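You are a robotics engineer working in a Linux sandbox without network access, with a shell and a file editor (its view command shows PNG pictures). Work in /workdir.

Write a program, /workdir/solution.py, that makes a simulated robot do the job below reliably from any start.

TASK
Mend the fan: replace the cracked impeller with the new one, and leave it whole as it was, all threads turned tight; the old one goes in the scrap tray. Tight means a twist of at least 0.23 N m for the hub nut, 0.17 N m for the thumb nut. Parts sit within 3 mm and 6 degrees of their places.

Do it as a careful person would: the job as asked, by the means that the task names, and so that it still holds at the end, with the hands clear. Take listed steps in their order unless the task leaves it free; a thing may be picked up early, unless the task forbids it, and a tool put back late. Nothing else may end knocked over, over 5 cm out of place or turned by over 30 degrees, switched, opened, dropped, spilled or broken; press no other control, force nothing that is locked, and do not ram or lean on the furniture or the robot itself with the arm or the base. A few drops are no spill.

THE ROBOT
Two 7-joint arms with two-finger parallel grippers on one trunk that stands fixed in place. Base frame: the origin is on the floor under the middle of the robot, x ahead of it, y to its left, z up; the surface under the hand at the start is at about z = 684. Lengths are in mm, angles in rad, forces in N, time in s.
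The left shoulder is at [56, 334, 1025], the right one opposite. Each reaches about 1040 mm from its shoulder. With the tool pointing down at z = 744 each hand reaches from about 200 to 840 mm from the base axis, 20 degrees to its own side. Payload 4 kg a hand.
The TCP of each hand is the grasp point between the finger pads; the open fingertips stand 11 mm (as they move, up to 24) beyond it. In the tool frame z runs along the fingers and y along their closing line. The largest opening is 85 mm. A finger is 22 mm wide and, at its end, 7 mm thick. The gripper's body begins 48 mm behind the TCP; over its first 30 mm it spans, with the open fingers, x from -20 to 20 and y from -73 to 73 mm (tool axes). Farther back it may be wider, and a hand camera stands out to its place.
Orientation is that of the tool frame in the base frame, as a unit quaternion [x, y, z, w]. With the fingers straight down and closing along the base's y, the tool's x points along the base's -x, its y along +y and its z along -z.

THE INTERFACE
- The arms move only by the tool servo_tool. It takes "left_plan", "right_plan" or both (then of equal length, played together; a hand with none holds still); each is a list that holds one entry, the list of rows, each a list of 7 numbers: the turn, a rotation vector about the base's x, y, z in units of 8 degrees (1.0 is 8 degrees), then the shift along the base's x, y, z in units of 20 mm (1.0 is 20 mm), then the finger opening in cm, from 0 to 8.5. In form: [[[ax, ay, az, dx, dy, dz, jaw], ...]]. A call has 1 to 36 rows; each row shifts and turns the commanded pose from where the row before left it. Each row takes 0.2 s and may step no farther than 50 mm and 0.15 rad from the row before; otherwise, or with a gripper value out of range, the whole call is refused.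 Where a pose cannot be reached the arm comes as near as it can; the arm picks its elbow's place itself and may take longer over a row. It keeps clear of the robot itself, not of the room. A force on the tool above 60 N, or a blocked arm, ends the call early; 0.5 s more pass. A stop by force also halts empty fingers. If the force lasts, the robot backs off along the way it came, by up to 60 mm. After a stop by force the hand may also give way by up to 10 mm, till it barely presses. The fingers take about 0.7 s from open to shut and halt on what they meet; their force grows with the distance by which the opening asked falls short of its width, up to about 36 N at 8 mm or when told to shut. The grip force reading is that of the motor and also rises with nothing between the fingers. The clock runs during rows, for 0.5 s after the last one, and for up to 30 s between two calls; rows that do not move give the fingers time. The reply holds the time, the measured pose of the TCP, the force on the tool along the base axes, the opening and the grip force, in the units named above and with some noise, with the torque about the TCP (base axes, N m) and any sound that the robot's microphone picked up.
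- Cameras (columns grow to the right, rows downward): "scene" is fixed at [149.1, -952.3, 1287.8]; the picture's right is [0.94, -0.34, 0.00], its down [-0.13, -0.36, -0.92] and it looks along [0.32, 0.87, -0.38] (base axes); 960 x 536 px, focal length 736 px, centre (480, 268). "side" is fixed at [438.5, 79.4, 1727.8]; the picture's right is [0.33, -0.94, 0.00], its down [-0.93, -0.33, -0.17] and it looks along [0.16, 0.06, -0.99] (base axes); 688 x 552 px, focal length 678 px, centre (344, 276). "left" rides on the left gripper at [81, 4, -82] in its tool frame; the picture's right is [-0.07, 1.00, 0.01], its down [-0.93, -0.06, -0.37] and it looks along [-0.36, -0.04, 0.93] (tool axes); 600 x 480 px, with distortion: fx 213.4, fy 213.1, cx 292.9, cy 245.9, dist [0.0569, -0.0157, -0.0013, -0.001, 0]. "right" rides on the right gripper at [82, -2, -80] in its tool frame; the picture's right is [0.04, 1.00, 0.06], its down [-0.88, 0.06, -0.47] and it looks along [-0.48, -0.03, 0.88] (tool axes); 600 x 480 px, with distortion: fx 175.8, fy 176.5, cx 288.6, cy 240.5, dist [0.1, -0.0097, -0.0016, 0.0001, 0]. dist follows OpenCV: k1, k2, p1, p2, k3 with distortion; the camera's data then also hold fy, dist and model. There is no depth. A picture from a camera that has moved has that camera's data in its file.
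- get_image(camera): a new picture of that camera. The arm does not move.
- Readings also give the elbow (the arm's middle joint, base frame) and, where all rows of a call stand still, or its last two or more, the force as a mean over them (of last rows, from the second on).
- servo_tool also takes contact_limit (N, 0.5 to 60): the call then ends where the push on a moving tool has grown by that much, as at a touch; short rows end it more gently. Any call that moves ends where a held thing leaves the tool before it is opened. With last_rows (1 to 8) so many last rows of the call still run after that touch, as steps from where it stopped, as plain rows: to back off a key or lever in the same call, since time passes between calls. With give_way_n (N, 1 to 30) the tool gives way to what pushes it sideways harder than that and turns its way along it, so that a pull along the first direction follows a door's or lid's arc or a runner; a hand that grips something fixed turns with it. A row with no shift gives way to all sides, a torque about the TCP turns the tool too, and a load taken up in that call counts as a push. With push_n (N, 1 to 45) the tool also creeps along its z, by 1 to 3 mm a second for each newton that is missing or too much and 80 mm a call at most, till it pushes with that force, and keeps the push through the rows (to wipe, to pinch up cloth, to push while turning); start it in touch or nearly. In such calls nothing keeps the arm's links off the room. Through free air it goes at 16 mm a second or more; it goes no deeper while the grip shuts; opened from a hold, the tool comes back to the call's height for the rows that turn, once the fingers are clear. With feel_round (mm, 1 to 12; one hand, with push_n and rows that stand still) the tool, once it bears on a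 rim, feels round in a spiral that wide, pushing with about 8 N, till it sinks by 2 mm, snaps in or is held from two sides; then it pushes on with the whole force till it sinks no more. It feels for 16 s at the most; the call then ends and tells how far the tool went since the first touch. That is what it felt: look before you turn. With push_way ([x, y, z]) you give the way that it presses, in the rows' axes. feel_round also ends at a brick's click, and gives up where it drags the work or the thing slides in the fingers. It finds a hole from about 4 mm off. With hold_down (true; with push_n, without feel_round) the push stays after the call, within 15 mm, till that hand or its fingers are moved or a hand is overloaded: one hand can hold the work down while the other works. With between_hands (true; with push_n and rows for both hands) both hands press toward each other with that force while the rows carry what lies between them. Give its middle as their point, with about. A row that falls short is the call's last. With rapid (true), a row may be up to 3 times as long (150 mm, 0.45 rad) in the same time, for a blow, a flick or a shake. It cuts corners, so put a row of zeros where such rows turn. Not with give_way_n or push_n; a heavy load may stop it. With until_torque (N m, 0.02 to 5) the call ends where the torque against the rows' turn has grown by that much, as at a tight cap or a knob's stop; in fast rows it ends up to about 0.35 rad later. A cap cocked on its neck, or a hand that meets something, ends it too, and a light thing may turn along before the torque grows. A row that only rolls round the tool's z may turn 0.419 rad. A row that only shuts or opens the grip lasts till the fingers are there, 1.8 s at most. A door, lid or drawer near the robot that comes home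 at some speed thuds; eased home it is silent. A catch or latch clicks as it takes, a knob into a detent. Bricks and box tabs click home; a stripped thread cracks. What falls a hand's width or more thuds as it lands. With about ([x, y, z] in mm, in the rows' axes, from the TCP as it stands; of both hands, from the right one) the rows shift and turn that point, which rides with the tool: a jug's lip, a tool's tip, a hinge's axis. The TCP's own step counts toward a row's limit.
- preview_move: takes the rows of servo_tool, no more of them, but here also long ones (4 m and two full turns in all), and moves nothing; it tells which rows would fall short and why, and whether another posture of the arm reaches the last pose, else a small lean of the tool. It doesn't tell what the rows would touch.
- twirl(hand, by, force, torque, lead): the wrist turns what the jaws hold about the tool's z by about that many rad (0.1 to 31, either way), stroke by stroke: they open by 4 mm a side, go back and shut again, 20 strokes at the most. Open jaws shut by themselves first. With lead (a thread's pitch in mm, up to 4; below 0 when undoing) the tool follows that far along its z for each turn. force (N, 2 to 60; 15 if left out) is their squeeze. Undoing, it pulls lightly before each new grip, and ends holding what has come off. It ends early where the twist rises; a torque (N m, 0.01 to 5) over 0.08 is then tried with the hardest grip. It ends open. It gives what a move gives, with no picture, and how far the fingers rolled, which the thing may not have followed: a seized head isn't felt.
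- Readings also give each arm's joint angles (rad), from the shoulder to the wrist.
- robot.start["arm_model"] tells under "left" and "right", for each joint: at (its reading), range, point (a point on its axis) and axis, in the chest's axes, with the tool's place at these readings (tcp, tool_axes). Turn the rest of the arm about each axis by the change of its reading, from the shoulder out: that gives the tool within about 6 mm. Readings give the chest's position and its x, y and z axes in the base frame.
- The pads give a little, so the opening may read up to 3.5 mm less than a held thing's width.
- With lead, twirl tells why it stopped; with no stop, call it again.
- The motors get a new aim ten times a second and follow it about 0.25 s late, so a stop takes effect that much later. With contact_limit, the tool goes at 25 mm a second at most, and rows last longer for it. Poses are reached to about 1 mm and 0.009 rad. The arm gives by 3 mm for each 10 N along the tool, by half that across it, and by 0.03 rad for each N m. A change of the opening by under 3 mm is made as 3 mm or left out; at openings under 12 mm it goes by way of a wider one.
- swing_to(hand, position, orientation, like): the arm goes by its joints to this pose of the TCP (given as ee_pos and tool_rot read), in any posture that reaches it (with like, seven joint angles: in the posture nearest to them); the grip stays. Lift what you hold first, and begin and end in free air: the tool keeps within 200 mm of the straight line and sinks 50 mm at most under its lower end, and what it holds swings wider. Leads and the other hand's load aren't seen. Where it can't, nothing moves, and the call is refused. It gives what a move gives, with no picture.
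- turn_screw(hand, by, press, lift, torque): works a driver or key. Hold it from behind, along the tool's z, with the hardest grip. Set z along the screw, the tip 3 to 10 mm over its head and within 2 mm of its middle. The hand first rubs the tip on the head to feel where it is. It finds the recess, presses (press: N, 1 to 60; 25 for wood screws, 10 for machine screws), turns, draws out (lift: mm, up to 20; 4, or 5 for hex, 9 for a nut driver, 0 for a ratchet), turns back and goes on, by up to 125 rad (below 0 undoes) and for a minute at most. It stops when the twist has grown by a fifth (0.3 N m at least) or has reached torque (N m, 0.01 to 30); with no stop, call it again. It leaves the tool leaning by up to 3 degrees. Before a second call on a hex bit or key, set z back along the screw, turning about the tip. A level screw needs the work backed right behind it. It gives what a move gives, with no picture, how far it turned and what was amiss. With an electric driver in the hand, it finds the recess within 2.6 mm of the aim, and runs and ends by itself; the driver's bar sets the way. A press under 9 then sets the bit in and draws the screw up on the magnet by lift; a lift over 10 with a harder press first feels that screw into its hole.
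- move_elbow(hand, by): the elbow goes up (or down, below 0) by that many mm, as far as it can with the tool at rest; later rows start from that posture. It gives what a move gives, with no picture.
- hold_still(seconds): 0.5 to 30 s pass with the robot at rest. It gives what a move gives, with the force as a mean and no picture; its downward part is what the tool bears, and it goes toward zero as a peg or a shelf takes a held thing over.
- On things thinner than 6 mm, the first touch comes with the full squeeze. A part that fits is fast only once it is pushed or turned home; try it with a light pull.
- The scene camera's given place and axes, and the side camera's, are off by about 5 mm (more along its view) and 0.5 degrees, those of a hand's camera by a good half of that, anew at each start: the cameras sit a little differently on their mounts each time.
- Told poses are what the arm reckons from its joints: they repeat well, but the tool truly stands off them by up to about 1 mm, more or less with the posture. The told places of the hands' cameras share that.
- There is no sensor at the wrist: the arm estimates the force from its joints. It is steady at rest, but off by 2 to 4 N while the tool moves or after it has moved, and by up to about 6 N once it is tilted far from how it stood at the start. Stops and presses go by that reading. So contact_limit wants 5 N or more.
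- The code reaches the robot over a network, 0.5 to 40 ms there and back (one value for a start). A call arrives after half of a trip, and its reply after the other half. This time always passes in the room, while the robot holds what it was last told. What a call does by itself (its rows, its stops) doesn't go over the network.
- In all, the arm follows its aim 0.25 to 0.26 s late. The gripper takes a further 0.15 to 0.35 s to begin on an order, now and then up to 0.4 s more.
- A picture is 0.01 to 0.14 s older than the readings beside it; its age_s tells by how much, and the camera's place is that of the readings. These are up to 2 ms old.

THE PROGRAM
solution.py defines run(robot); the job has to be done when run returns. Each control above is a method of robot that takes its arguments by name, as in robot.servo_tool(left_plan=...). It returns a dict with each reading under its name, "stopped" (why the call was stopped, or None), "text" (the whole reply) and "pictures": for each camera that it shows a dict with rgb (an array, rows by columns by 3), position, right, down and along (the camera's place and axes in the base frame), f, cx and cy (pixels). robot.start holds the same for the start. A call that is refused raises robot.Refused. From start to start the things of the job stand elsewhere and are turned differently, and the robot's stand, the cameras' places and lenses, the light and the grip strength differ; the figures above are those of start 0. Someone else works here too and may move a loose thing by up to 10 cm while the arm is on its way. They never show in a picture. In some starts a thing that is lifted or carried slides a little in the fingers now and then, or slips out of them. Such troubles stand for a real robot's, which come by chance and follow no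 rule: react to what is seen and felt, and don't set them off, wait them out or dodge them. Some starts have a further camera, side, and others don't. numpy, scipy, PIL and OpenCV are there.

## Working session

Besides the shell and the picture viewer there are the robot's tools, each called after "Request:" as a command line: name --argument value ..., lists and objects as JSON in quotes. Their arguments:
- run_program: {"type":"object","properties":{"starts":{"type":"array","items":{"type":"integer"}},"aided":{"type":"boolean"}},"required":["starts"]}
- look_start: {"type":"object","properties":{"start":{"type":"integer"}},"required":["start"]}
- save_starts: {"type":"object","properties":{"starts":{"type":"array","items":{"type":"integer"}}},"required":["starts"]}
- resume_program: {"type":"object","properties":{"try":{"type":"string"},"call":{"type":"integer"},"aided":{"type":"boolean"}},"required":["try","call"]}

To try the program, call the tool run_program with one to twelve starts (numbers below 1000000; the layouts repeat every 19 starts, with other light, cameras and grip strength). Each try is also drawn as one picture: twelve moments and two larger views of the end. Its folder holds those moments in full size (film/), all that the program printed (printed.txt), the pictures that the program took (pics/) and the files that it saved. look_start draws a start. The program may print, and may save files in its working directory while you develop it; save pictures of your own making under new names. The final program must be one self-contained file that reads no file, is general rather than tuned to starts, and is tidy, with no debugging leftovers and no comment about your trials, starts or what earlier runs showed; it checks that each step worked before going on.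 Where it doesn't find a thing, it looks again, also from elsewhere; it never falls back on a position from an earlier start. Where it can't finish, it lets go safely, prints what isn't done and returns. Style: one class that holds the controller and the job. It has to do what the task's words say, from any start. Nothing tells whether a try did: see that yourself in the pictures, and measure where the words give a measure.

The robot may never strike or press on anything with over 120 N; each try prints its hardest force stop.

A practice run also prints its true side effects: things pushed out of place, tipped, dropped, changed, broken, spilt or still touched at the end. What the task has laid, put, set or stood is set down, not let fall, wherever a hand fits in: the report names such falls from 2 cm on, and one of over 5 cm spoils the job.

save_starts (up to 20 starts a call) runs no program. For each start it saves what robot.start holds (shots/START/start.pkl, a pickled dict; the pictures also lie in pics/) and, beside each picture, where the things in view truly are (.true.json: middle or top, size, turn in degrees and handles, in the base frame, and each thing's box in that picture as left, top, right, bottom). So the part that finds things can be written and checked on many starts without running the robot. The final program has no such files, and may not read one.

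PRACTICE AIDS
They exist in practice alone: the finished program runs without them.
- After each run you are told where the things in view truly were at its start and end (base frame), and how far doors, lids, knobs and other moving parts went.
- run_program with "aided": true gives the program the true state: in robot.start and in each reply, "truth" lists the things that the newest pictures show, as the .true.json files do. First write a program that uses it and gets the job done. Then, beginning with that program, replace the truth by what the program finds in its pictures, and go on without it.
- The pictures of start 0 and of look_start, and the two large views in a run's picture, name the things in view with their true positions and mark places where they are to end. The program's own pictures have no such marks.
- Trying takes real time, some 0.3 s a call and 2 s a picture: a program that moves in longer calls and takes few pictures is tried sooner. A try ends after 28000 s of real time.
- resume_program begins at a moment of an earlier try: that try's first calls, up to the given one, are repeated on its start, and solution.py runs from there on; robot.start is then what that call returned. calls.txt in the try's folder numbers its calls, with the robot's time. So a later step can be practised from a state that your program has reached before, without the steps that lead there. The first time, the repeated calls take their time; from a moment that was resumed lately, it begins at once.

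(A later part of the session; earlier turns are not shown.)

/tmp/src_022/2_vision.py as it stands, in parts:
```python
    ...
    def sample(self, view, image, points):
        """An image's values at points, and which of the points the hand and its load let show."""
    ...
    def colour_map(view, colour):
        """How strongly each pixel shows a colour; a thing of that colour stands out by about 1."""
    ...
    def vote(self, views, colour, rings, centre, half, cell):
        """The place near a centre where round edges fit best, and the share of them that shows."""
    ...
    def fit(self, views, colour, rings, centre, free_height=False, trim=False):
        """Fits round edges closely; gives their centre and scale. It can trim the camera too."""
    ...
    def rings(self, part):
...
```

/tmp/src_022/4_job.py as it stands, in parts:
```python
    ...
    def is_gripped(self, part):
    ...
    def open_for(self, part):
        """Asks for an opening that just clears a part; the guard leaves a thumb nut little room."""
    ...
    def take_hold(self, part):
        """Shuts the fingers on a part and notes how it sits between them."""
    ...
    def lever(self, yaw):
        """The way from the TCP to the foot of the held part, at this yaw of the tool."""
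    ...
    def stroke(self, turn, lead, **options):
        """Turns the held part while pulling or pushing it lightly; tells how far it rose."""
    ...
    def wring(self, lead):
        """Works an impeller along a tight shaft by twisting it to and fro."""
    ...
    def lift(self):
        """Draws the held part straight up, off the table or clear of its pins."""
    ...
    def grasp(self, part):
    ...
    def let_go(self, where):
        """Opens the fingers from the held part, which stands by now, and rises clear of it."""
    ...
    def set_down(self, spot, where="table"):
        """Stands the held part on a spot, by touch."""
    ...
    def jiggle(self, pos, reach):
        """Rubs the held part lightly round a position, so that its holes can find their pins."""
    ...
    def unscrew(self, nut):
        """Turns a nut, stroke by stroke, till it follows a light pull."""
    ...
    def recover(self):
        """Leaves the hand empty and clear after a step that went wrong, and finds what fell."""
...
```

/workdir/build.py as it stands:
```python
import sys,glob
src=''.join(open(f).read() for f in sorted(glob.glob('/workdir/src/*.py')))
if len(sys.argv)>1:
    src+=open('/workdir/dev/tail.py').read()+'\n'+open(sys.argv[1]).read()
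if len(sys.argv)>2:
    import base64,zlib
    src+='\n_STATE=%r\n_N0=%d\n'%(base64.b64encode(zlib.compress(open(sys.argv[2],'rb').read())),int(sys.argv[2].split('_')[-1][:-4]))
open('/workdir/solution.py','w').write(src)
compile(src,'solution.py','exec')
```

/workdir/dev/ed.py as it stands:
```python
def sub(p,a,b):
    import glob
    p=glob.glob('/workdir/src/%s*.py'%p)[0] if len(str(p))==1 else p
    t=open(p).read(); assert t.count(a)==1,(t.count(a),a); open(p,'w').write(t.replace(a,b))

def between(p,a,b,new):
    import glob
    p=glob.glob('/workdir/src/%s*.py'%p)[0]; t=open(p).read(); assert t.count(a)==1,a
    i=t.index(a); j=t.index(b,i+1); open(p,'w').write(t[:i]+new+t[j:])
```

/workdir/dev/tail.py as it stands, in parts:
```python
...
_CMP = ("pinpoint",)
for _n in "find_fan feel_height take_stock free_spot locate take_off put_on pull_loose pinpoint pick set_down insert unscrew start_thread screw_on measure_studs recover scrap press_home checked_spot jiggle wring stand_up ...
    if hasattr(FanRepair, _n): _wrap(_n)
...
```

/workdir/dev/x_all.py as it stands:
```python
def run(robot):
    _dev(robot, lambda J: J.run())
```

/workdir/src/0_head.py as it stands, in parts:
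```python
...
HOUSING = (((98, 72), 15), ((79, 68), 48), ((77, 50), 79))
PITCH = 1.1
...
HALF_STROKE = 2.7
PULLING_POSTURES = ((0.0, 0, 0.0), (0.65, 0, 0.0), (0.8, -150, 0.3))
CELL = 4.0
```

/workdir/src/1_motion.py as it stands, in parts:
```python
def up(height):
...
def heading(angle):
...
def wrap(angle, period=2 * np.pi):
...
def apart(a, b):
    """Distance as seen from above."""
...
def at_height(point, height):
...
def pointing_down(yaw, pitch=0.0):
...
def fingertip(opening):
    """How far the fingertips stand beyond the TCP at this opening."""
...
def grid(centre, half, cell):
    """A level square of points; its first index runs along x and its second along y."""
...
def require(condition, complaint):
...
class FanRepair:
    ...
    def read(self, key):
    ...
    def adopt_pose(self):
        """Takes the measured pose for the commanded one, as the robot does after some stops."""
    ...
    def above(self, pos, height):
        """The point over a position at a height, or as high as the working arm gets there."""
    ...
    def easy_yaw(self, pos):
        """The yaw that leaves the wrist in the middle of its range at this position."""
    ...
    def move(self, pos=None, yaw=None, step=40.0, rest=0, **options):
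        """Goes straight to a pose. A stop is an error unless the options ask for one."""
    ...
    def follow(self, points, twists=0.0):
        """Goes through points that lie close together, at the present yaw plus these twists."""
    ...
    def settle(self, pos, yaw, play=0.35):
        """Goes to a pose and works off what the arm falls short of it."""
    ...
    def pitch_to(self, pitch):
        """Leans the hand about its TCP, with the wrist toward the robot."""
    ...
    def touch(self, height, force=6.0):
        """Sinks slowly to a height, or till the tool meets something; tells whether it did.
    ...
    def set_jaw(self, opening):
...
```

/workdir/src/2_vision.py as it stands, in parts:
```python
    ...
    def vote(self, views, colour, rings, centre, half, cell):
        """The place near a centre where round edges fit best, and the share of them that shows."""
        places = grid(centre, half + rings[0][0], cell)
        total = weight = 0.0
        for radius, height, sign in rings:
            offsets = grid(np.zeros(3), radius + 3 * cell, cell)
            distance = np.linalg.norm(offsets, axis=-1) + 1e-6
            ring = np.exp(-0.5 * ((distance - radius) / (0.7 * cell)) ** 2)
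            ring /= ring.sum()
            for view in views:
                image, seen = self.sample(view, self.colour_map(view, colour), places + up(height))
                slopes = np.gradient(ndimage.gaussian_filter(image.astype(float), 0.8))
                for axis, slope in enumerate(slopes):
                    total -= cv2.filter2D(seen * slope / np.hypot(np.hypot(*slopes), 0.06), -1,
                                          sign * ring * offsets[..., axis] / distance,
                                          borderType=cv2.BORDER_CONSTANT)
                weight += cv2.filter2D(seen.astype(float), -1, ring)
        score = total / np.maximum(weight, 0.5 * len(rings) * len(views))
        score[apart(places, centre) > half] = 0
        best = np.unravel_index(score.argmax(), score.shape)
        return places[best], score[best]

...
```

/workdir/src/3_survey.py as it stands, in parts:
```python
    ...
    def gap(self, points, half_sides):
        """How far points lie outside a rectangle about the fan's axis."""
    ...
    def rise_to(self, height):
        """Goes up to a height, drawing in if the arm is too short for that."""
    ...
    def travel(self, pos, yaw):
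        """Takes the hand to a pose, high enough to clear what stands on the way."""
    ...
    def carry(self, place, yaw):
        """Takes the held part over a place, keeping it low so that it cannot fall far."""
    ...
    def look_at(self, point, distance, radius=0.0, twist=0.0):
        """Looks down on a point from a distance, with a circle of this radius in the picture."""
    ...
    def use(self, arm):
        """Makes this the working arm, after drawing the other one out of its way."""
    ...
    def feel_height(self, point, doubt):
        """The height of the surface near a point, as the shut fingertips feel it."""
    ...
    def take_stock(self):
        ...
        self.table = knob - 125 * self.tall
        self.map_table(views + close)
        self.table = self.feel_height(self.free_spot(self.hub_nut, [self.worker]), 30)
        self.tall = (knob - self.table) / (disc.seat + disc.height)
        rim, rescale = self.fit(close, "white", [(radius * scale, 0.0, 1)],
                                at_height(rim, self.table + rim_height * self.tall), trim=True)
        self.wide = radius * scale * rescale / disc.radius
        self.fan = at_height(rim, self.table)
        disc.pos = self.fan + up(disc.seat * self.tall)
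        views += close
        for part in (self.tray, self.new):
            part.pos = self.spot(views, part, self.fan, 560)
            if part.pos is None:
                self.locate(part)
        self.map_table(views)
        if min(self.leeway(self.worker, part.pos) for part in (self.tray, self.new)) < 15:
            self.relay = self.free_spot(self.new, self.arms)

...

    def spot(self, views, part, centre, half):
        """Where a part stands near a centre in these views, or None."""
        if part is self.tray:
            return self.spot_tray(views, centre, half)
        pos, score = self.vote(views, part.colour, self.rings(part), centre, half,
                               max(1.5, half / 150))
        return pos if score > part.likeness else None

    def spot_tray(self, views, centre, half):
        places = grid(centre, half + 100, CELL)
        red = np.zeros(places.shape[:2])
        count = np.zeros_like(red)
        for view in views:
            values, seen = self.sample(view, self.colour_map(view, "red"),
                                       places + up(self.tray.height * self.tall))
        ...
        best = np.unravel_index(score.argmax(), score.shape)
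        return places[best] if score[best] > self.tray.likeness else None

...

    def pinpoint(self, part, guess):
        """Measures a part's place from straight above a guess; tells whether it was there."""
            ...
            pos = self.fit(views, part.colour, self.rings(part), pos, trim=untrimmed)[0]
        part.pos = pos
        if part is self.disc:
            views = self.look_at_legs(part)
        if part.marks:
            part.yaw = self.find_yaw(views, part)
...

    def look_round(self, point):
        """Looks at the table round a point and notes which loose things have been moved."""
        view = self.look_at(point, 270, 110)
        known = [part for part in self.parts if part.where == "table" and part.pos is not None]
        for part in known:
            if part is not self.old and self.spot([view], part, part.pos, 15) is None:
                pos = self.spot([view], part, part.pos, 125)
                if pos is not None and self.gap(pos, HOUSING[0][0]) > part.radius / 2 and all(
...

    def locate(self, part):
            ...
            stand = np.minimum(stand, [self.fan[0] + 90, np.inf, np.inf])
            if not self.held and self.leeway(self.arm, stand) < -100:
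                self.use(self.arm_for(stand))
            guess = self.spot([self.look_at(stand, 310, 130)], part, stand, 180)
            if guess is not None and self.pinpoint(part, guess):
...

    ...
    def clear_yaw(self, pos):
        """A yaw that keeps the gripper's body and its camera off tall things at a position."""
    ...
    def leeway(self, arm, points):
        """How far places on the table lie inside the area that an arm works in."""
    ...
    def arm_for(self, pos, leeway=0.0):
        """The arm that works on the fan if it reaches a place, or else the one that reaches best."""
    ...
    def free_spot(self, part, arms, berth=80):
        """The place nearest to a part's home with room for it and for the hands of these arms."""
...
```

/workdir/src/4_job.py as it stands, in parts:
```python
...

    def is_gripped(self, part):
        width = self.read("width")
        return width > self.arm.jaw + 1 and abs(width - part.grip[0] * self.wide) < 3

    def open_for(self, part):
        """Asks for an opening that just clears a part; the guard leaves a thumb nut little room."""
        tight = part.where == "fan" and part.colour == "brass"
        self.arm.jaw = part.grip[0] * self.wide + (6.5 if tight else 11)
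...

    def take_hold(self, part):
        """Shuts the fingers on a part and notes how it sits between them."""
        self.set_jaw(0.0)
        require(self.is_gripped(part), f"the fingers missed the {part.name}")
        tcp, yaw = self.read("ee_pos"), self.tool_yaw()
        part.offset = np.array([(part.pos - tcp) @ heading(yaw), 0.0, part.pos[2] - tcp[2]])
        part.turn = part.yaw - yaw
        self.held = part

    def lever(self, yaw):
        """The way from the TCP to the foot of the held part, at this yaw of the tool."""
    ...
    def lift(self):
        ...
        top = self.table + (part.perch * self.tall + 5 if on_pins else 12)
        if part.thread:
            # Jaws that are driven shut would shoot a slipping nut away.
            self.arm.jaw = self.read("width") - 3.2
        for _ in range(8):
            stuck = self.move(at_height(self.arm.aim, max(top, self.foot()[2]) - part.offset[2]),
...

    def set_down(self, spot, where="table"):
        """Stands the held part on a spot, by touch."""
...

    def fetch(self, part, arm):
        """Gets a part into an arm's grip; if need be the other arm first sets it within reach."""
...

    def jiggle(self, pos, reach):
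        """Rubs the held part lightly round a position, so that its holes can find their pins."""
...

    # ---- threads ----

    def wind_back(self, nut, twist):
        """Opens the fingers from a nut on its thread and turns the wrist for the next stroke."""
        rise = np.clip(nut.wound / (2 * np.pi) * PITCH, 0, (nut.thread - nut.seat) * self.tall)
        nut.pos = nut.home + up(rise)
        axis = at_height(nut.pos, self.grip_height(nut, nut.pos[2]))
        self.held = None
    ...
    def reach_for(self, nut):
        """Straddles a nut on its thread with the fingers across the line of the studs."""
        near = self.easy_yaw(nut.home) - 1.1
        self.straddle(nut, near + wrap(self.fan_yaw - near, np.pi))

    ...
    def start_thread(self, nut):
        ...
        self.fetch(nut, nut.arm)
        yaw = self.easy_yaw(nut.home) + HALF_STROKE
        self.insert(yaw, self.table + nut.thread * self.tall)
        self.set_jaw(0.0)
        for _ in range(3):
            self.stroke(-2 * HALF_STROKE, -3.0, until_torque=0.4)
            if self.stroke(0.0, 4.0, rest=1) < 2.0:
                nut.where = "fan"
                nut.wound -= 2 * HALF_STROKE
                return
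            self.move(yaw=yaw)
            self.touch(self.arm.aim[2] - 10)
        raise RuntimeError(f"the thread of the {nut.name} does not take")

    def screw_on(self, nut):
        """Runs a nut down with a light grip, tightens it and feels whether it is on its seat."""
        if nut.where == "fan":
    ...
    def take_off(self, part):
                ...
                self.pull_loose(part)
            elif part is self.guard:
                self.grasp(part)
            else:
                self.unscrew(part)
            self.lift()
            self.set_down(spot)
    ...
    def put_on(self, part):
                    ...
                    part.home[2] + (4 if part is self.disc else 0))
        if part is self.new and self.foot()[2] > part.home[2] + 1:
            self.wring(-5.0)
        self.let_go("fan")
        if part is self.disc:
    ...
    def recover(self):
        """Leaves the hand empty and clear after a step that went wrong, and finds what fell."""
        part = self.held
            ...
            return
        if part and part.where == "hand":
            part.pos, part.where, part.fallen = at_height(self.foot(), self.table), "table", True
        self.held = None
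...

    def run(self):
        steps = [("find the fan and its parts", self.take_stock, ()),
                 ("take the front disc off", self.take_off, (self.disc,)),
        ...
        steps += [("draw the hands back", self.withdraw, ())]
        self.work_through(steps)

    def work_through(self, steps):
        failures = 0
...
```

```bash
cd /workdir && cat > /tmp/e4.py <<'E'
exec(open('/workdir/dev/ed.py').read())
between(3,"    def spot(self","    def spot_tray",'''    def spot(self, views, part, centre, half, margin=0.0):
        """Where a part stands near a centre in these views, or None."""
        if part is self.tray:
            pos, score = self.vote_for_tray(views, centre, half)
        elif part.fallen and part.thread:
            return self.spot_fallen(views[0], part, centre, half)
        else:
            pos, score = self.vote(views, part.colour, self.rings(part), centre, half,
                                   max(1.5, half / 150))
        return pos if score > part.likeness + margin else None

    def spot_fallen(self, view, nut, centre, half):
        """Where a nut lies on any face, or None; notes how long it looks and its axis's yaw."""
        places = grid(centre + up(10), half + 25, 1.0)
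        tint = self.colour_map(view, nut.colour) * view.dark / (view.rgb.max(2) + 10)
        values, seen = self.sample(view, cv2.GaussianBlur(tint, (0, 0), 1.0), places)
        shown = seen & (values > 0.27) & (self.gap(places, HOUSING[0][0]) > 2)
        for other in (*self.thumb_nuts, self.old):
            if other is not nut:
                shown &= apart(places, other.pos) > other.radius * self.wide + 2
        labels, count = ndimage.label(
            ndimage.binary_opening(ndimage.binary_fill_holes(shown), iterations=3))
        blobs = [places[labels == label + 1] for label in range(count)]
        blobs = [blob for blob in blobs if len(blob) > 150 and apart(blob, blob.mean(0)).max() < 19
                 and apart(blob.mean(0), centre) < half + 8]
        if not blobs:
            return None
        blob = min(blobs, key=lambda blob: apart(blob.mean(0), centre))
        spread, axes = np.linalg.eigh(np.cov(blob[:, :2].T))
        nut.yaw, nut.oblong = np.arctan2(axes[1, 0], axes[0, 0]), spread[1] > 1.35 * spread[0]
        return at_height(blob.mean(0), self.table)

''')
sub(3,"    def spot_tray(self, views, centre, half):\n","    def vote_for_tray(self, views, centre, half):\n        \"\"\"The place near a centre where the tray's outline holds the most red, and how much.\"\"\"\n")
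sub(3,"        return places[best] if score[best] > self.tray.likeness else None","        return places[best], score[best]")
sub(3,"pos = self.spot([view], part, part.pos, 125)","pos = self.spot([view], part, part.pos, 125, margin=0.18)")
between(3,"    def pinpoint(self","        part.pos = pos\n        if part is self.disc",'''    def trim_camera(self, part, guess):
        """Finds how far the camera sits off its given place, by turning the hand over a part."""
        top = guess + up(part.height * self.tall)
        views = [self.look_at(top, 170, part.radius, twist) for twist in (-1.6, 1.6)]
        found = [self.spot([view], part, guess, 25) for view in views]
        require(all(pos is not None for pos in found), f"the {part.name} went out of sight")
        first, second = (self.fit([view], part.colour, self.rings(part), pos)[0]
                         for view, pos in zip(views, found))
        turned = (views[0].tool - views[1].tool)[:2, :2]
        self.arm.trim[:2] = np.linalg.solve(turned, (second - first)[:2])

    def pinpoint(self, part, guess):
        """Measures a part's place from straight above a guess; tells whether it was there."""
        if part.where == "table" and not self.held and self.leeway(self.arm, guess) < 0:
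            self.use(self.arm_for(guess))
        radius = part.radius * self.wide
        top = guess + up(part.height * self.tall)
        views = [self.look_at(top, 220 if part is self.tray else 135 + radius / 2, radius)]
        pos = self.spot(views, part, guess, 25)
        if pos is None:
            return False
        if part is not self.tray and not (part.fallen and part.thread):
            if not self.arm.trim.any():
                self.trim_camera(part, pos)
                return self.pinpoint(part, pos)
            pos = self.fit(views, part.colour, self.rings(part), pos)[0]
''')
sub(3,"""        view = self.look_at(point, 270, 110)
""","""        if not self.held and self.leeway(self.arm, point) < -100:
            self.use(self.arm_for(point))
        view = self.look_at(point, 280, 120)
""")
sub(3,"""                    part.pos = pos

    def locate""","""                    part.pos = pos
        return view

    def locate""")
sub(3,"""            if not self.held and self.leeway(self.arm, stand) < -100:
                self.use(self.arm_for(stand))
            guess = self.spot([self.look_at(stand, 310, 130)], part, stand, 180)""",
"""            guess = self.spot([self.look_round(stand)], part, stand, 180)""")
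# handling
sub(4,"""        if part.thread:
            # Jaws that are driven shut would shoot a slipping nut away.
            self.arm.jaw = self.read("width") - 3.2
""","")
between(4,"    def jiggle(self","    # ---- threads",'''    def jiggle(self, pos, attempt):
        """Rubs the held part lightly round a position, so that its holes can find their pins."""
        angles = np.linspace(0, 6 * np.pi, 31)
        reach = np.interp(angles, [0, 3, 12, angles[-1]], [0, 1, 1, 0.6]) * (1.4 + 0.35 * attempt)
        loops = heading(angles + 2.4 * attempt) * reach[:, None]
        self.follow(at_height(pos, self.read("ee_pos")[2] - 1.7) + loops,
                    0.014 * reach * np.sin(angles * 2 / 3))

    def insert(self, yaw, rest):
        """Lowers the held part onto its pins till its foot is at the height of rest."""
        part = self.held
        perch = self.table + part.perch * self.tall
        hover = at_height(part.home, perch + 5) - self.lever(yaw)
        self.carry(part.home, yaw)
        if not self.touch(hover[2]):
            self.settle(hover, yaw)
        for attempt in range(7):
            self.touch(rest - part.offset[2] - 6)
            require(self.is_gripped(part), f"the {part.name} left the fingers")
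            foot = self.foot()[2]
            if part is self.new and rest + 0.7 < foot < perch - 5:
                self.wring(-4.5)
                if self.foot()[2] < foot - 1.5:
                    continue
            if foot < rest + min(4.5, (perch - rest) / 2.2):
                return
            self.move(yaw=yaw)
            self.jiggle(hover, attempt)
            self.adopt_pose()
        raise RuntimeError(f"the {part.name} did not go onto its seat")

    # ---- fallen nuts ----

    def is_upright(self, nut):
        """Feels a nut's height and the width of its top, which is a dome or a broad head."""
        if nut.oblong:
            return False
        top = self.feel_height(nut.pos + up(19), 12)
        if top > self.table + nut.height * self.tall + 2.2:
            return False
        self.open_for(nut)
        self.move(rest=2)
        self.touch(top - 1.7 + fingertip(18.0))
        self.set_jaw(16.0 * self.wide)
        broad = self.is_gripped(nut)
        self.open_for(nut)
        self.move(rest=2)
        self.rise_to(self.arm.aim[2] + 20)
        return broad != (nut is self.hub_nut)

    def drag_out(self, nut, spot):
        """Moves a fallen nut as it lies to a spot, where its axis points at the shoulder."""
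        easy = self.easy_yaw(nut.pos)
        yaws = easy + wrap(nut.yaw - easy, np.pi) + np.array([0.0, -np.pi / 2, np.pi / 2])
        nut.where = "hand"
        room = np.min([self.room(nut.pos + side * 27 * heading(yaws + np.pi / 2))
                       for side in (1, -1)], 0)
        nut.where = "table"
        best = np.argmax(np.minimum(room, 12) - abs(yaws - yaws[0]) - abs(yaws - easy) / 2)
        self.arm.jaw = np.clip(26 + room[best], 30, 55)
        grip = nut.pos + up(3 + fingertip(nut.grip[0]))
        self.travel(grip + up(26), yaws[best])
        self.touch(grip[2])
        require(self.set_jaw(0.0) > 8, f"the fingers missed the fallen {nut.name}")
        self.note_hold(nut)
        self.lift()
        easy = self.easy_yaw(spot)
        self.set_down(spot, easy + wrap(-nut.turn, np.pi))

    def tip_over(self, nut):
        """Turns a fallen nut onto its next face, by leaning the hand from one side to the other."""
        easy = self.easy_yaw(nut.pos)
        yaw = easy + nut.oblong * wrap(nut.yaw - easy, np.pi)

        def stance(pitch, height):
            return nut.pos + up(height) - pointing_down(yaw, pitch) @ up(fingertip(nut.grip[0]) - 3)

        self.arm.jaw = 44.0
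        self.travel(stance(-0.45, 35), yaw)
        self.pitch_to(-0.45)
        self.touch(stance(-0.45, 8.5)[2])
        require(self.set_jaw(0.0) > 8, f"the fingers missed the fallen {nut.name}")
        self.move(stance(0.9, 40), step=10.0)
        self.pitch_to(0.9)
        self.touch(stance(0.9, 5)[2])
        self.set_jaw(36.0)
        self.move(self.arm.aim + up(45), step=10.0)
        self.pitch_to(0.0)

    def stand_up(self, part):
        """Finds a part that has fallen and, if it is a nut, gets it back on its foot."""
        for _ in range(9):
            self.locate(part)
            if not part.thread or self.is_upright(part):
                part.fallen = False
                return
            part.where = "hand"
            spot = self.free_spot(part, [self.arm], berth=170)
            part.where = "table"
            if apart(spot, part.pos) > 40:
                self.drag_out(part, spot)
            else:
                self.tip_over(part)
        raise RuntimeError(f"the {part.name} does not stand up")

''')
between(4,"    def is_gripped(self","    def open_for",'''    def is_gripped(self, part):
        """Whether the fingers are halted by something as wide as a part's boss."""
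        width = self.read("width")
        play = 12 if part.fallen else 3
        return width > self.arm.jaw + 2 and abs(width - part.grip[0] * self.wide) < play

''')
between(4,"    def take_hold(self","        tcp, yaw = self.read",'''    def take_hold(self, part):
        self.set_jaw(0.0)
        require(self.is_gripped(part), f"the fingers missed the {part.name}")
        self.note_hold(part)

    def note_hold(self, part):
        """Notes how a part sits between the fingers that have just shut on it."""
''')
between(4,"    def set_down(self","    def fetch",'''    def set_down(self, spot, yaw=None):
        """Stands the held part on a spot, by touch."""
        part = self.held
        self.carry(spot, self.clear_yaw(spot) if yaw is None else yaw)
        touched = self.touch(spot[2] - part.offset[2] - 7) and self.is_gripped(part)
        require(touched and self.foot()[2] < spot[2] + 12, f"the {part.name} found no footing")
        self.let_go("table")
        part.pos[2] = spot[2]

''')
sub(4,"""        rise = np.clip(nut.wound / (2 * np.pi) * PITCH, 0, (nut.thread - nut.seat) * self.tall)
        nut.pos = nut.home + up(rise)
        axis""","""        self.reckon_rise(nut)
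        axis""")
sub(4,"""    def wind_back(self""","""    def reckon_rise(self, nut):
        \"\"\"Places a nut on its thread by its turns, but no lower than the fingers can follow it.\"\"\"
        least, most = nut.fenced * self.tall, (nut.thread - nut.seat) * self.tall
        nut.pos = nut.home + up(np.clip(nut.wound / (2 * np.pi) * PITCH, least, most))

    def wind_back(self""")
sub(4,"""        near = self.easy_yaw(nut.home) - 1.1
""","""        self.reckon_rise(nut)
        near = self.easy_yaw(nut.home) - 1.1
""")
between(4,"        yaw = self.easy_yaw(nut.home) + HALF_STROKE\n","    def screw_on",'''        yaw = self.easy_yaw(nut.home)
        self.insert(yaw, self.table + nut.thread * self.tall)
        for attempt in range(4):
            self.move(yaw=yaw + HALF_STROKE)
            self.stroke(-2 * HALF_STROKE, -3.0, until_torque=0.4)
            if self.stroke(0.0, 4.0, rest=1) < 2.0:
                nut.where = "fan"
                nut.wound -= 2 * HALF_STROKE
                return
            self.touch(self.arm.aim[2] - 10)
            self.jiggle(nut.home - self.lever(self.arm.yaw), attempt)
            self.touch(self.arm.aim[2] - 10)
        raise RuntimeError(f"the thread of the {nut.name} does not take")

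''')
sub(4,"""            elif part is self.guard:
                self.grasp(part)
            else:
                self.unscrew(part)
""","""            elif part.thread:
                self.unscrew(part)
            else:
                self.grasp(part)
""")
sub(4,"""        if part is self.new and self.foot()[2] > part.home[2] + 1:
            self.wring(-5.0)
""","")
between(4,"        if part and part.where == \"hand\":\n            part.pos, part.where","    def run(self)",'''        if part and part.where == "hand" and apart(self.foot(), part.home) < 6:
            part.pos, part.where = part.home, "fan"
        elif part and part.where != "fan":
            part.pos, part.where, part.fallen = at_height(self.foot(), self.table), "table", True
        self.held = None
        self.set_jaw(min(float(self.read("width")) + 6.5, 85.0))
        self.move(self.above(self.arm.aim, self.arm.aim[2] + 30), step=10.0)
        self.pitch_to(0.0)

''')
between(4,"    def work_through(self","def run(robot)",'''    def attempt(self, name, action, *arguments):
        """Carries out an action; if it goes wrong, frees the hand. Tells whether it worked."""
        try:
            for part in self.parts:
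                if part.fallen and action != self.withdraw:
                    self.stand_up(part)
            action(*arguments)
            return True
        except (RuntimeError, self.robot.Refused) as trouble:
            print(f"Trouble when trying to {name}: {trouble}")
        for _ in range(3):
            try:
                self.recover()
                break
            except (RuntimeError, self.robot.Refused) as trouble:
                print(f"Trouble when freeing the hand: {trouble}")
        return False

    def work_through(self, steps):
        while steps and any(self.attempt(*steps[0]) for _ in range(TRIES)):
            steps = steps[1:]
        if self.table is not None:
            self.attempt("draw the hands back", self.withdraw)
        if steps:
            print("Not done:", "; ".join(step[0] for step in steps))
        else:
            print("The fan is mended.")


''')
between(4,"        steps = [(\"find the fan","        self.work_through",'''        steps = [("find the fan and its parts", self.take_stock),
                 ("take the front disc off", self.take_off, self.disc),
                 ("find the thumb nuts", self.measure_studs)]
        steps += [(f"take the {part.name} off", self.take_off, part)
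                  for part in (*self.thumb_nuts, self.guard, self.hub_nut)]
        steps += [("put the cracked impeller in the tray", self.scrap, self.old)]
        steps += [(f"fit the {part.name}", self.screw_on if part.thread else self.put_on, part)
                  for part in (self.new, self.hub_nut, self.guard, *self.thumb_nuts, self.disc)]
''')
sub(4,"after a step that went wrong, and finds what fell.","after a step that went wrong, and notes what fell.")
sub(0,"CELL = 4.0\n","CELL = 4.0\nTRIES = 5\n")
sub(3,"        disc.pos = self.fan + up(disc.seat * self.tall)\n        views += close","        disc.pos = disc.home = self.fan + up(disc.seat * self.tall)\n        views += close")
sub(4,"            disc.pos = self.fan + up(disc.seat * self.tall)\n","            disc.pos = disc.home\n")
E
python3 /tmp/e4.py; sed -i 's/stand_up turn_over/stand_up tip_over drag_out is_upright trim_camera look_round/' dev/tail.py; python3 build.py dev/x_all.py
```

```text
(no output)
```

```bash
cd /workdir && cat > /tmp/e5.py <<'E'
exec(open('/workdir/dev/ed.py').read())
sub(4,"""        self.set_jaw(0.0)
        require(self.is_gripped(part), f"the fingers missed the {part.name}")
        self.note_hold""","""        if self.set_jaw(0.0) < 10 and part.where == "fan":
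            self.note_fall(part, part.pos)
        require(self.is_gripped(part), f"the fingers missed the {part.name}")
        self.note_hold""")
sub(4,"""    def lever(self, yaw):""","""    def note_fall(self, part, pos):
        part.pos, part.where, part.fallen = at_height(pos, self.table), "table", True

    def lever(self, yaw):""")
sub(4,"""            part.pos, part.where, part.fallen = at_height(self.foot(), self.table), "table", True
""","""            self.note_fall(part, self.foot())
""")
sub(4,"play = 12 if part.fallen else 3","play = 11 if part.fallen else 3")
E
python3 /tmp/e5.py; python3 build.py dev/x_all.py
```

```text
(no output)
```

Request:
run_program --starts '[42,61,54,63,78,94,97,101,105,108,110,113]' --aided true

```text
start 42: the program ran to its end; ended at 231 s after 148 calls; force stops 0; side effects: none; picture: runs/026_start42/film.png
truly, at the start (base frame, mm): new impeller middle [436.0, 120.0, 818.0], turned -145.0 degrees; finger guard middle [639.0, 3.0, 900.0], turned -84.0 degrees; hub nut middle [639.0, 3.0, 891.0], turned -84.0 degrees; thumb nut middle [631.0, 74.0, 891.0], turned -84.0 degrees; thumb nut middle [646.0, -68.0, 891.0], turned -84.0 degrees; front disc middle [639.0, 3.0, 908.0], turned -84.0 degrees; cracked impeller middle [640.0, 3.0, 867.0], turned -84.0 degrees; scrap tray top [684.0, -240.0, 808.0], turned -89.0 degrees; scrap tray middle [684.0, -240.0, 820.0], turned -89.0 degrees
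truly, at the end (base frame, mm): new impeller middle [436.0, 120.0, 818.0], turned -145.0 degrees; finger guard middle [639.0, 3.0, 900.0], turned -84.0 degrees; hub nut middle [639.0, 3.0, 891.0], turned -84.0 degrees; thumb nut middle [631.0, 74.0, 891.0], turned -84.0 degrees; thumb nut middle [646.0, -68.0, 891.0], turned -84.0 degrees; front disc middle [660.0, -8.0, 919.0], turned -79.0 degrees; cracked impeller middle [640.0, 3.0, 867.0], turned -84.0 degrees; scrap tray top [684.0, -240.0, 808.0], turned -89.0 degrees
Trouble when trying to take the front disc off: the fingers landed on top of the knob
Trouble when trying to take the front disc off: the fingers landed on top of the knob
Trouble when trying to take the front disc off: the fingers landed on top of the knob
Trouble when trying to take the front disc off: the fingers landed on top of the knob
Trouble when trying to take the front disc off: the fingers landed on top of the knob
Not done: take the front disc off; find the thumb nuts; take the thumb nut off; take the thumb nut off; take the guard off; take the hub nut off; put the cracked impeller in the tray; fit the new impeller; fit the hub nut; fit the guard; fit the thumb nut; fit the thumb nut; fit the front disc

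start 61: the program ran to its end; ended at 1327 s after 634 calls; force stops 0; side effects: none; picture: runs/026_start61/film.png
truly, at the start (base frame, mm): new impeller middle [436.0, 120.0, 818.0], turned -145.0 degrees; finger guard middle [639.0, 3.0, 900.0], turned -84.0 degrees; hub nut middle [639.0, 3.0, 891.0], turned -84.0 degrees; thumb nut middle [631.0, 74.0, 891.0], turned -84.0 degrees; thumb nut middle [646.0, -68.0, 891.0], turned -84.0 degrees; front disc middle [639.0, 3.0, 908.0], turned -84.0 degrees; cracked impeller middle [640.0, 3.0, 867.0], turned -84.0 degrees; scrap tray top [684.0, -239.0, 808.0], turned -89.0 degrees; scrap tray middle [684.0, -239.0, 820.0], turned -89.0 degrees
truly, at the end (base frame, mm): new impeller middle [639.0, 3.0, 867.0], turned -135.0 degrees; finger guard middle [638.0, 4.0, 900.0], turned -84.0 degrees; thumb nut middle [646.0, -68.0, 891.0], turned 141.0 degrees; front disc middle [639.0, 3.0, 908.0], turned -84.0 degrees; cracked impeller middle [684.0, -241.0, 822.0], turned -180.0 degrees; scrap tray top [684.0, -239.0, 808.0], turned -89.0 degrees
The fan is mended.

start 54: the program ran to its end; ended at 1169 s after 574 calls; force stops 0; side effects: none; picture: runs/026_start54/film.png
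truly, at the start (base frame, mm): new impeller middle [577.0, 214.0, 702.0], turned 94.0 degrees; finger guard middle [614.0, 36.0, 766.0], turned -91.0 degrees; hub nut middle [614.0, 36.0, 759.0], turned -91.0 degrees; thumb nut middle [615.0, 99.0, 759.0], turned -91.0 degrees; thumb nut middle [614.0, -27.0, 759.0], turned -91.0 degrees; front disc middle [614.0, 36.0, 772.0], turned -91.0 degrees; cracked impeller middle [615.0, 36.0, 740.0], turned -91.0 degrees; scrap tray top [455.0, -137.0, 694.0], turned -73.0 degrees; scrap tray middle [455.0, -137.0, 703.0], turned -73.0 degrees; leaflet middle [836.0, -82.0, 803.0], turned -90.0 degrees
truly, at the end (base frame, mm): new impeller middle [614.0, 36.0, 740.0], turned 65.0 degrees; finger guard middle [613.0, 37.0, 766.0], turned -91.0 degrees; hub nut middle [614.0, 36.0, 759.0], turned 105.0 degrees; thumb nut middle [615.0, 99.0, 759.0], turned -51.0 degrees; thumb nut middle [614.0, -27.0, 759.0], turned -42.0 degrees; front disc middle [614.0, 36.0, 772.0], turned -91.0 degrees; cracked impeller middle [455.0, -135.0, 705.0], turned -112.0 degrees; scrap tray top [455.0, -137.0, 694.0], turned -73.0 degrees
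The fan is mended.

start 63: the program ran to its end; ended at 1309 s after 643 calls; force stops 0; side effects: none; picture: runs/026_start63/film.png
truly, at the start (base frame, mm): new impeller middle [628.0, 253.0, 711.0], turned -160.0 degrees; finger guard middle [630.0, -54.0, 774.0], turned -95.0 degrees; hub nut middle [630.0, -54.0, 767.0], turned -95.0 degrees; thumb nut middle [635.0, 10.0, 767.0], turned -95.0 degrees; thumb nut middle [624.0, -117.0, 767.0], turned -95.0 degrees; front disc middle [630.0, -54.0, 780.0], turned -95.0 degrees; cracked impeller middle [631.0, -54.0, 749.0], turned -95.0 degrees; scrap tray top [657.0, -339.0, 703.0], turned -102.0 degrees; scrap tray middle [657.0, -339.0, 712.0], turned -102.0 degrees
truly, at the end (base frame, mm): new impeller middle [631.0, -54.0, 749.0], turned -146.0 degrees; finger guard middle [629.0, -54.0, 774.0], turned -95.0 degrees; hub nut middle [630.0, -54.0, 767.0], turned -147.0 degrees; thumb nut middle [635.0, 10.0, 767.0], turned -161.0 degrees; thumb nut middle [624.0, -117.0, 767.0], turned -145.0 degrees; front disc middle [630.0, -54.0, 780.0], turned -95.0 degrees; cracked impeller middle [658.0, -338.0, 714.0], turned -121.0 degrees; scrap tray top [657.0, -339.0, 703.0], turned -102.0 degrees
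The fan is mended.

start 78: the program ran to its end; ended at 1283 s after 642 calls; force stops 0; side effects: none; picture: runs/026_start78/film.png
truly, at the start (base frame, mm): new impeller middle [421.0, -267.0, 839.0], turned 73.0 degrees; finger guard middle [537.0, 30.0, 914.0], turned -87.0 degrees; hub nut middle [537.0, 30.0, 905.0], turned -87.0 degrees; thumb nut middle [533.0, 103.0, 905.0], turned -87.0 degrees; thumb nut middle [540.0, -44.0, 905.0], turned -87.0 degrees; front disc middle [537.0, 30.0, 920.0], turned -87.0 degrees; cracked impeller middle [538.0, 30.0, 884.0], turned -87.0 degrees; scrap tray top [469.0, 262.0, 830.0], turned 131.0 degrees; scrap tray middle [469.0, 262.0, 841.0], turned 131.0 degrees
truly, at the end (base frame, mm): new impeller middle [537.0, 31.0, 884.0], turned 16.0 degrees; finger guard middle [536.0, 31.0, 914.0], turned -87.0 degrees; hub nut middle [537.0, 30.0, 905.0], turned 141.0 degrees; thumb nut middle [533.0, 103.0, 905.0], turned 106.0 degrees; thumb nut middle [540.0, -44.0, 905.0], turned 145.0 degrees; front disc middle [537.0, 30.0, 920.0], turned -87.0 degrees; cracked impeller middle [470.0, 262.0, 843.0], turned -65.0 degrees; scrap tray top [469.0, 262.0, 830.0], turned 131.0 degrees; scrap tray middle [469.0, 262.0, 841.0], turned 131.0 degrees
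Trouble when trying to fit the thumb nut: the fingers missed the thumb nut
The fan is mended.

start 94: the program ran to its end; ended at 1075 s after 585 calls; force stops 0; side effects: none; picture: runs/026_start94/film.png
truly, at the start (base frame, mm): new impeller middle [505.0, 27.0, 668.0], turned -177.0 degrees; finger guard middle [459.0, -130.0, 733.0], turned -97.0 degrees; hub nut middle [459.0, -130.0, 725.0], turned -97.0 degrees; thumb nut middle [467.0, -64.0, 726.0], turned -97.0 degrees; thumb nut middle [451.0, -197.0, 726.0], turned -97.0 degrees; front disc middle [459.0, -130.0, 739.0], turned -97.0 degrees; cracked impeller middle [460.0, -131.0, 707.0], turned -97.0 degrees; scrap tray top [345.0, -426.0, 661.0], turned -40.0 degrees; scrap tray middle [345.0, -426.0, 670.0], turned -40.0 degrees; leaflet middle [777.0, -67.0, 774.0], turned -85.0 degrees
truly, at the end (base frame, mm): new impeller middle [459.0, -131.0, 707.0], turned 161.0 degrees; finger guard middle [458.0, -129.0, 733.0], turned -97.0 degrees; hub nut middle [459.0, -130.0, 725.0], turned 139.0 degrees; thumb nut middle [467.0, -64.0, 726.0], turned 128.0 degrees; thumb nut middle [451.0, -197.0, 726.0], turned 131.0 degrees; front disc middle [459.0, -130.0, 739.0], turned -97.0 degrees; cracked impeller middle [343.0, -428.0, 672.0], turned -141.0 degrees; scrap tray top [345.0, -426.0, 661.0], turned -40.0 degrees; scrap tray middle [345.0, -426.0, 670.0], turned -40.0 degrees
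Trouble when trying to put the cracked impeller in the tray: the cracked impeller did not come up
The fan is mended.

start 97: the program ran to its end; ended at 1257 s after 628 calls; force stops 0; side effects: none; picture: runs/026_start97/film.png
truly, at the start (base frame, mm): new impeller middle [421.0, -267.0, 839.0], turned 73.0 degrees; finger guard middle [537.0, 30.0, 914.0], turned -87.0 degrees; thumb nut middle [533.0, 103.0, 905.0], turned -87.0 degrees; thumb nut middle [540.0, -43.0, 905.0], turned -87.0 degrees; front disc middle [537.0, 30.0, 920.0], turned -87.0 degrees; cracked impeller middle [538.0, 30.0, 884.0], turned -87.0 degrees; scrap tray top [469.0, 262.0, 830.0], turned 131.0 degrees; scrap tray middle [469.0, 262.0, 841.0], turned 131.0 degrees
truly, at the end (base frame, mm): new impeller middle [536.0, 28.0, 884.0], turned 171.0 degrees; finger guard middle [536.0, 31.0, 914.0], turned -87.0 degrees; hub nut middle [537.0, 30.0, 905.0], turned 153.0 degrees; thumb nut middle [533.0, 103.0, 905.0], turned 128.0 degrees; thumb nut middle [540.0, -43.0, 905.0], turned 155.0 degrees; front disc middle [537.0, 30.0, 920.0], turned -87.0 degrees; cracked impeller middle [470.0, 261.0, 843.0], turned -65.0 degrees; scrap tray top [469.0, 262.0, 830.0], turned 131.0 degrees; scrap tray middle [469.0, 262.0, 841.0], turned 131.0 degrees
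The fan is mended.

start 101: the program ran to its end; ended at 1301 s after 648 calls; force stops 0; side effects: none; picture: runs/026_start101/film.png
truly, at the start (base frame, mm): new impeller middle [628.0, 253.0, 711.0], turned -160.0 degrees; finger guard middle [630.0, -54.0, 774.0], turned -95.0 degrees; thumb nut middle [635.0, 10.0, 767.0], turned -95.0 degrees; thumb nut middle [624.0, -117.0, 767.0], turned -95.0 degrees; front disc middle [630.0, -54.0, 780.0], turned -95.0 degrees; cracked impeller middle [631.0, -54.0, 749.0], turned -95.0 degrees; scrap tray top [657.0, -339.0, 703.0], turned -102.0 degrees
truly, at the end (base frame, mm): new impeller middle [629.0, -53.0, 749.0], turned 9.0 degrees; finger guard middle [629.0, -53.0, 774.0], turned -95.0 degrees; hub nut middle [630.0, -54.0, 767.0], turned -135.0 degrees; thumb nut middle [635.0, 10.0, 767.0], turned -122.0 degrees; thumb nut middle [624.0, -117.0, 767.0], turned -138.0 degrees; front disc middle [630.0, -54.0, 780.0], turned -95.0 degrees; cracked impeller middle [659.0, -337.0, 714.0], turned -121.0 degrees; scrap tray top [658.0, -339.0, 703.0], turned -102.0 degrees
The fan is mended.

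start 105: the program ran to its end; ended at 1309 s after 664 calls; force stops 0; side effects: none; picture: runs/026_start105/film.png
truly, at the start (base frame, mm): new impeller middle [526.0, -432.0, 665.0], turned -93.0 degrees; finger guard middle [520.0, -95.0, 726.0], turned -92.0 degrees; thumb nut middle [523.0, -33.0, 719.0], turned -92.0 degrees; thumb nut middle [518.0, -158.0, 719.0], turned -92.0 degrees; front disc middle [520.0, -95.0, 732.0], turned -92.0 degrees; cracked impeller middle [521.0, -95.0, 702.0], turned -92.0 degrees; scrap tray top [399.0, 276.0, 657.0], turned -12.0 degrees; scrap tray middle [399.0, 276.0, 666.0], turned -12.0 degrees
truly, at the end (base frame, mm): new impeller middle [521.0, -94.0, 702.0], turned -41.0 degrees; finger guard middle [520.0, -94.0, 726.0], turned -92.0 degrees; hub nut middle [520.0, -95.0, 719.0], turned 95.0 degrees; thumb nut middle [523.0, -33.0, 719.0], turned 27.0 degrees; thumb nut middle [518.0, -158.0, 719.0], turned -56.0 degrees; front disc middle [520.0, -95.0, 732.0], turned -92.0 degrees; cracked impeller middle [398.0, 282.0, 668.0], turned 20.0 degrees; scrap tray top [399.0, 277.0, 657.0], turned -12.0 degrees; scrap tray middle [399.0, 277.0, 666.0], turned -12.0 degrees
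The fan is mended.

start 108: the program ran to its end; ended at 1194 s after 622 calls; force stops 0; side effects: none; picture: runs/026_start108/film.png
truly, at the start (base frame, mm): new impeller middle [523.0, -357.0, 631.0], turned -128.0 degrees; finger guard middle [601.0, -1.0, 694.0], turned -91.0 degrees; hub nut middle [601.0, -1.0, 686.0], turned -91.0 degrees; thumb nut middle [603.0, 64.0, 687.0], turned -91.0 degrees; thumb nut middle [600.0, -67.0, 687.0], turned -91.0 degrees; front disc middle [601.0, -1.0, 699.0], turned -91.0 degrees; cracked impeller middle [602.0, -1.0, 669.0], turned -91.0 degrees; scrap tray top [541.0, 365.0, 623.0], turned -52.0 degrees; scrap tray middle [541.0, 365.0, 632.0], turned -52.0 degrees; leaflet middle [895.0, 59.0, 737.0], turned -73.0 degrees
truly, at the end (base frame, mm): new impeller middle [603.0, -1.0, 669.0], turned -91.0 degrees; finger guard middle [600.0, 0.0, 694.0], turned -91.0 degrees; hub nut middle [601.0, -1.0, 686.0], turned -119.0 degrees; thumb nut middle [603.0, 64.0, 687.0], turned -149.0 degrees; thumb nut middle [600.0, -67.0, 687.0], turned -119.0 degrees; front disc middle [601.0, -1.0, 699.0], turned -91.0 degrees; cracked impeller middle [541.0, 368.0, 634.0], turned 20.0 degrees; scrap tray top [541.0, 365.0, 623.0], turned -52.0 degrees; scrap tray middle [541.0, 365.0, 632.0], turned -52.0 degrees
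Trouble when trying to fit the guard: the fingers missed the guard
The fan is mended.

start 110: the program ran to its end; ended at 1136 s after 598 calls; force stops 0; side effects: none; picture: runs/026_start110/film.png
truly, at the start (base frame, mm): new impeller middle [627.0, -147.0, 666.0], turned 52.0 degrees; finger guard middle [589.0, 109.0, 733.0], turned -86.0 degrees; hub nut middle [589.0, 109.0, 725.0], turned -86.0 degrees; thumb nut middle [585.0, 175.0, 725.0], turned -86.0 degrees; thumb nut middle [594.0, 43.0, 725.0], turned -86.0 degrees; front disc middle [589.0, 109.0, 739.0], turned -86.0 degrees; cracked impeller middle [590.0, 109.0, 706.0], turned -86.0 degrees; scrap tray top [603.0, 328.0, 658.0], turned -114.0 degrees; scrap tray middle [603.0, 328.0, 667.0], turned -114.0 degrees; leaflet middle [831.0, 62.0, 771.0], turned -79.0 degrees
truly, at the end (base frame, mm): new impeller middle [589.0, 110.0, 706.0], turned 16.0 degrees; finger guard middle [588.0, 110.0, 733.0], turned -86.0 degrees; hub nut middle [589.0, 109.0, 725.0], turned 161.0 degrees; thumb nut middle [585.0, 175.0, 725.0], turned 135.0 degrees; thumb nut middle [594.0, 43.0, 725.0], turned 167.0 degrees; front disc middle [589.0, 109.0, 739.0], turned -86.0 degrees; cracked impeller middle [606.0, 330.0, 669.0], turned -63.0 degrees; scrap tray top [603.0, 328.0, 658.0], turned -114.0 degrees; scrap tray middle [603.0, 328.0, 667.0], turned -114.0 degrees
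The fan is mended.

start 113: the program ran to its end; ended at 1089 s after 594 calls; force stops 0; side effects: none; picture: runs/026_start113/film.png
truly, at the start (base frame, mm): new impeller middle [505.0, 27.0, 668.0], turned -177.0 degrees; finger guard middle [459.0, -130.0, 733.0], turned -97.0 degrees; hub nut middle [459.0, -130.0, 725.0], turned -97.0 degrees; thumb nut middle [467.0, -64.0, 726.0], turned -97.0 degrees; thumb nut middle [451.0, -197.0, 726.0], turned -97.0 degrees; front disc middle [459.0, -130.0, 739.0], turned -97.0 degrees; cracked impeller middle [460.0, -131.0, 707.0], turned -97.0 degrees; scrap tray top [345.0, -426.0, 661.0], turned -40.0 degrees; scrap tray middle [345.0, -426.0, 670.0], turned -40.0 degrees
truly, at the end (base frame, mm): new impeller middle [459.0, -131.0, 707.0], turned 160.0 degrees; finger guard middle [458.0, -129.0, 733.0], turned -97.0 degrees; hub nut middle [459.0, -130.0, 725.0], turned 152.0 degrees; thumb nut middle [467.0, -64.0, 726.0], turned 137.0 degrees; thumb nut middle [451.0, -197.0, 726.0], turned 138.0 degrees; front disc middle [275.0, -120.0, 694.0], turned -79.0 degrees; cracked impeller middle [347.0, -426.0, 672.0], turned -142.0 degrees; scrap tray top [345.0, -426.0, 661.0], turned -40.0 degrees; scrap tray middle [345.0, -426.0, 670.0], turned -40.0 degrees
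Trouble when trying to fit the front disc: a pose is out of the right arm's reach
Trouble when trying to fit the front disc: a pose is out of the right arm's reach
Trouble when trying to fit the front disc: a pose is out of the right arm's reach
Trouble when trying to fit the front disc: a pose is out of the right arm's reach
Trouble when trying to fit the front disc: a pose is out of the right arm's reach
Not done: fit the front disc
```

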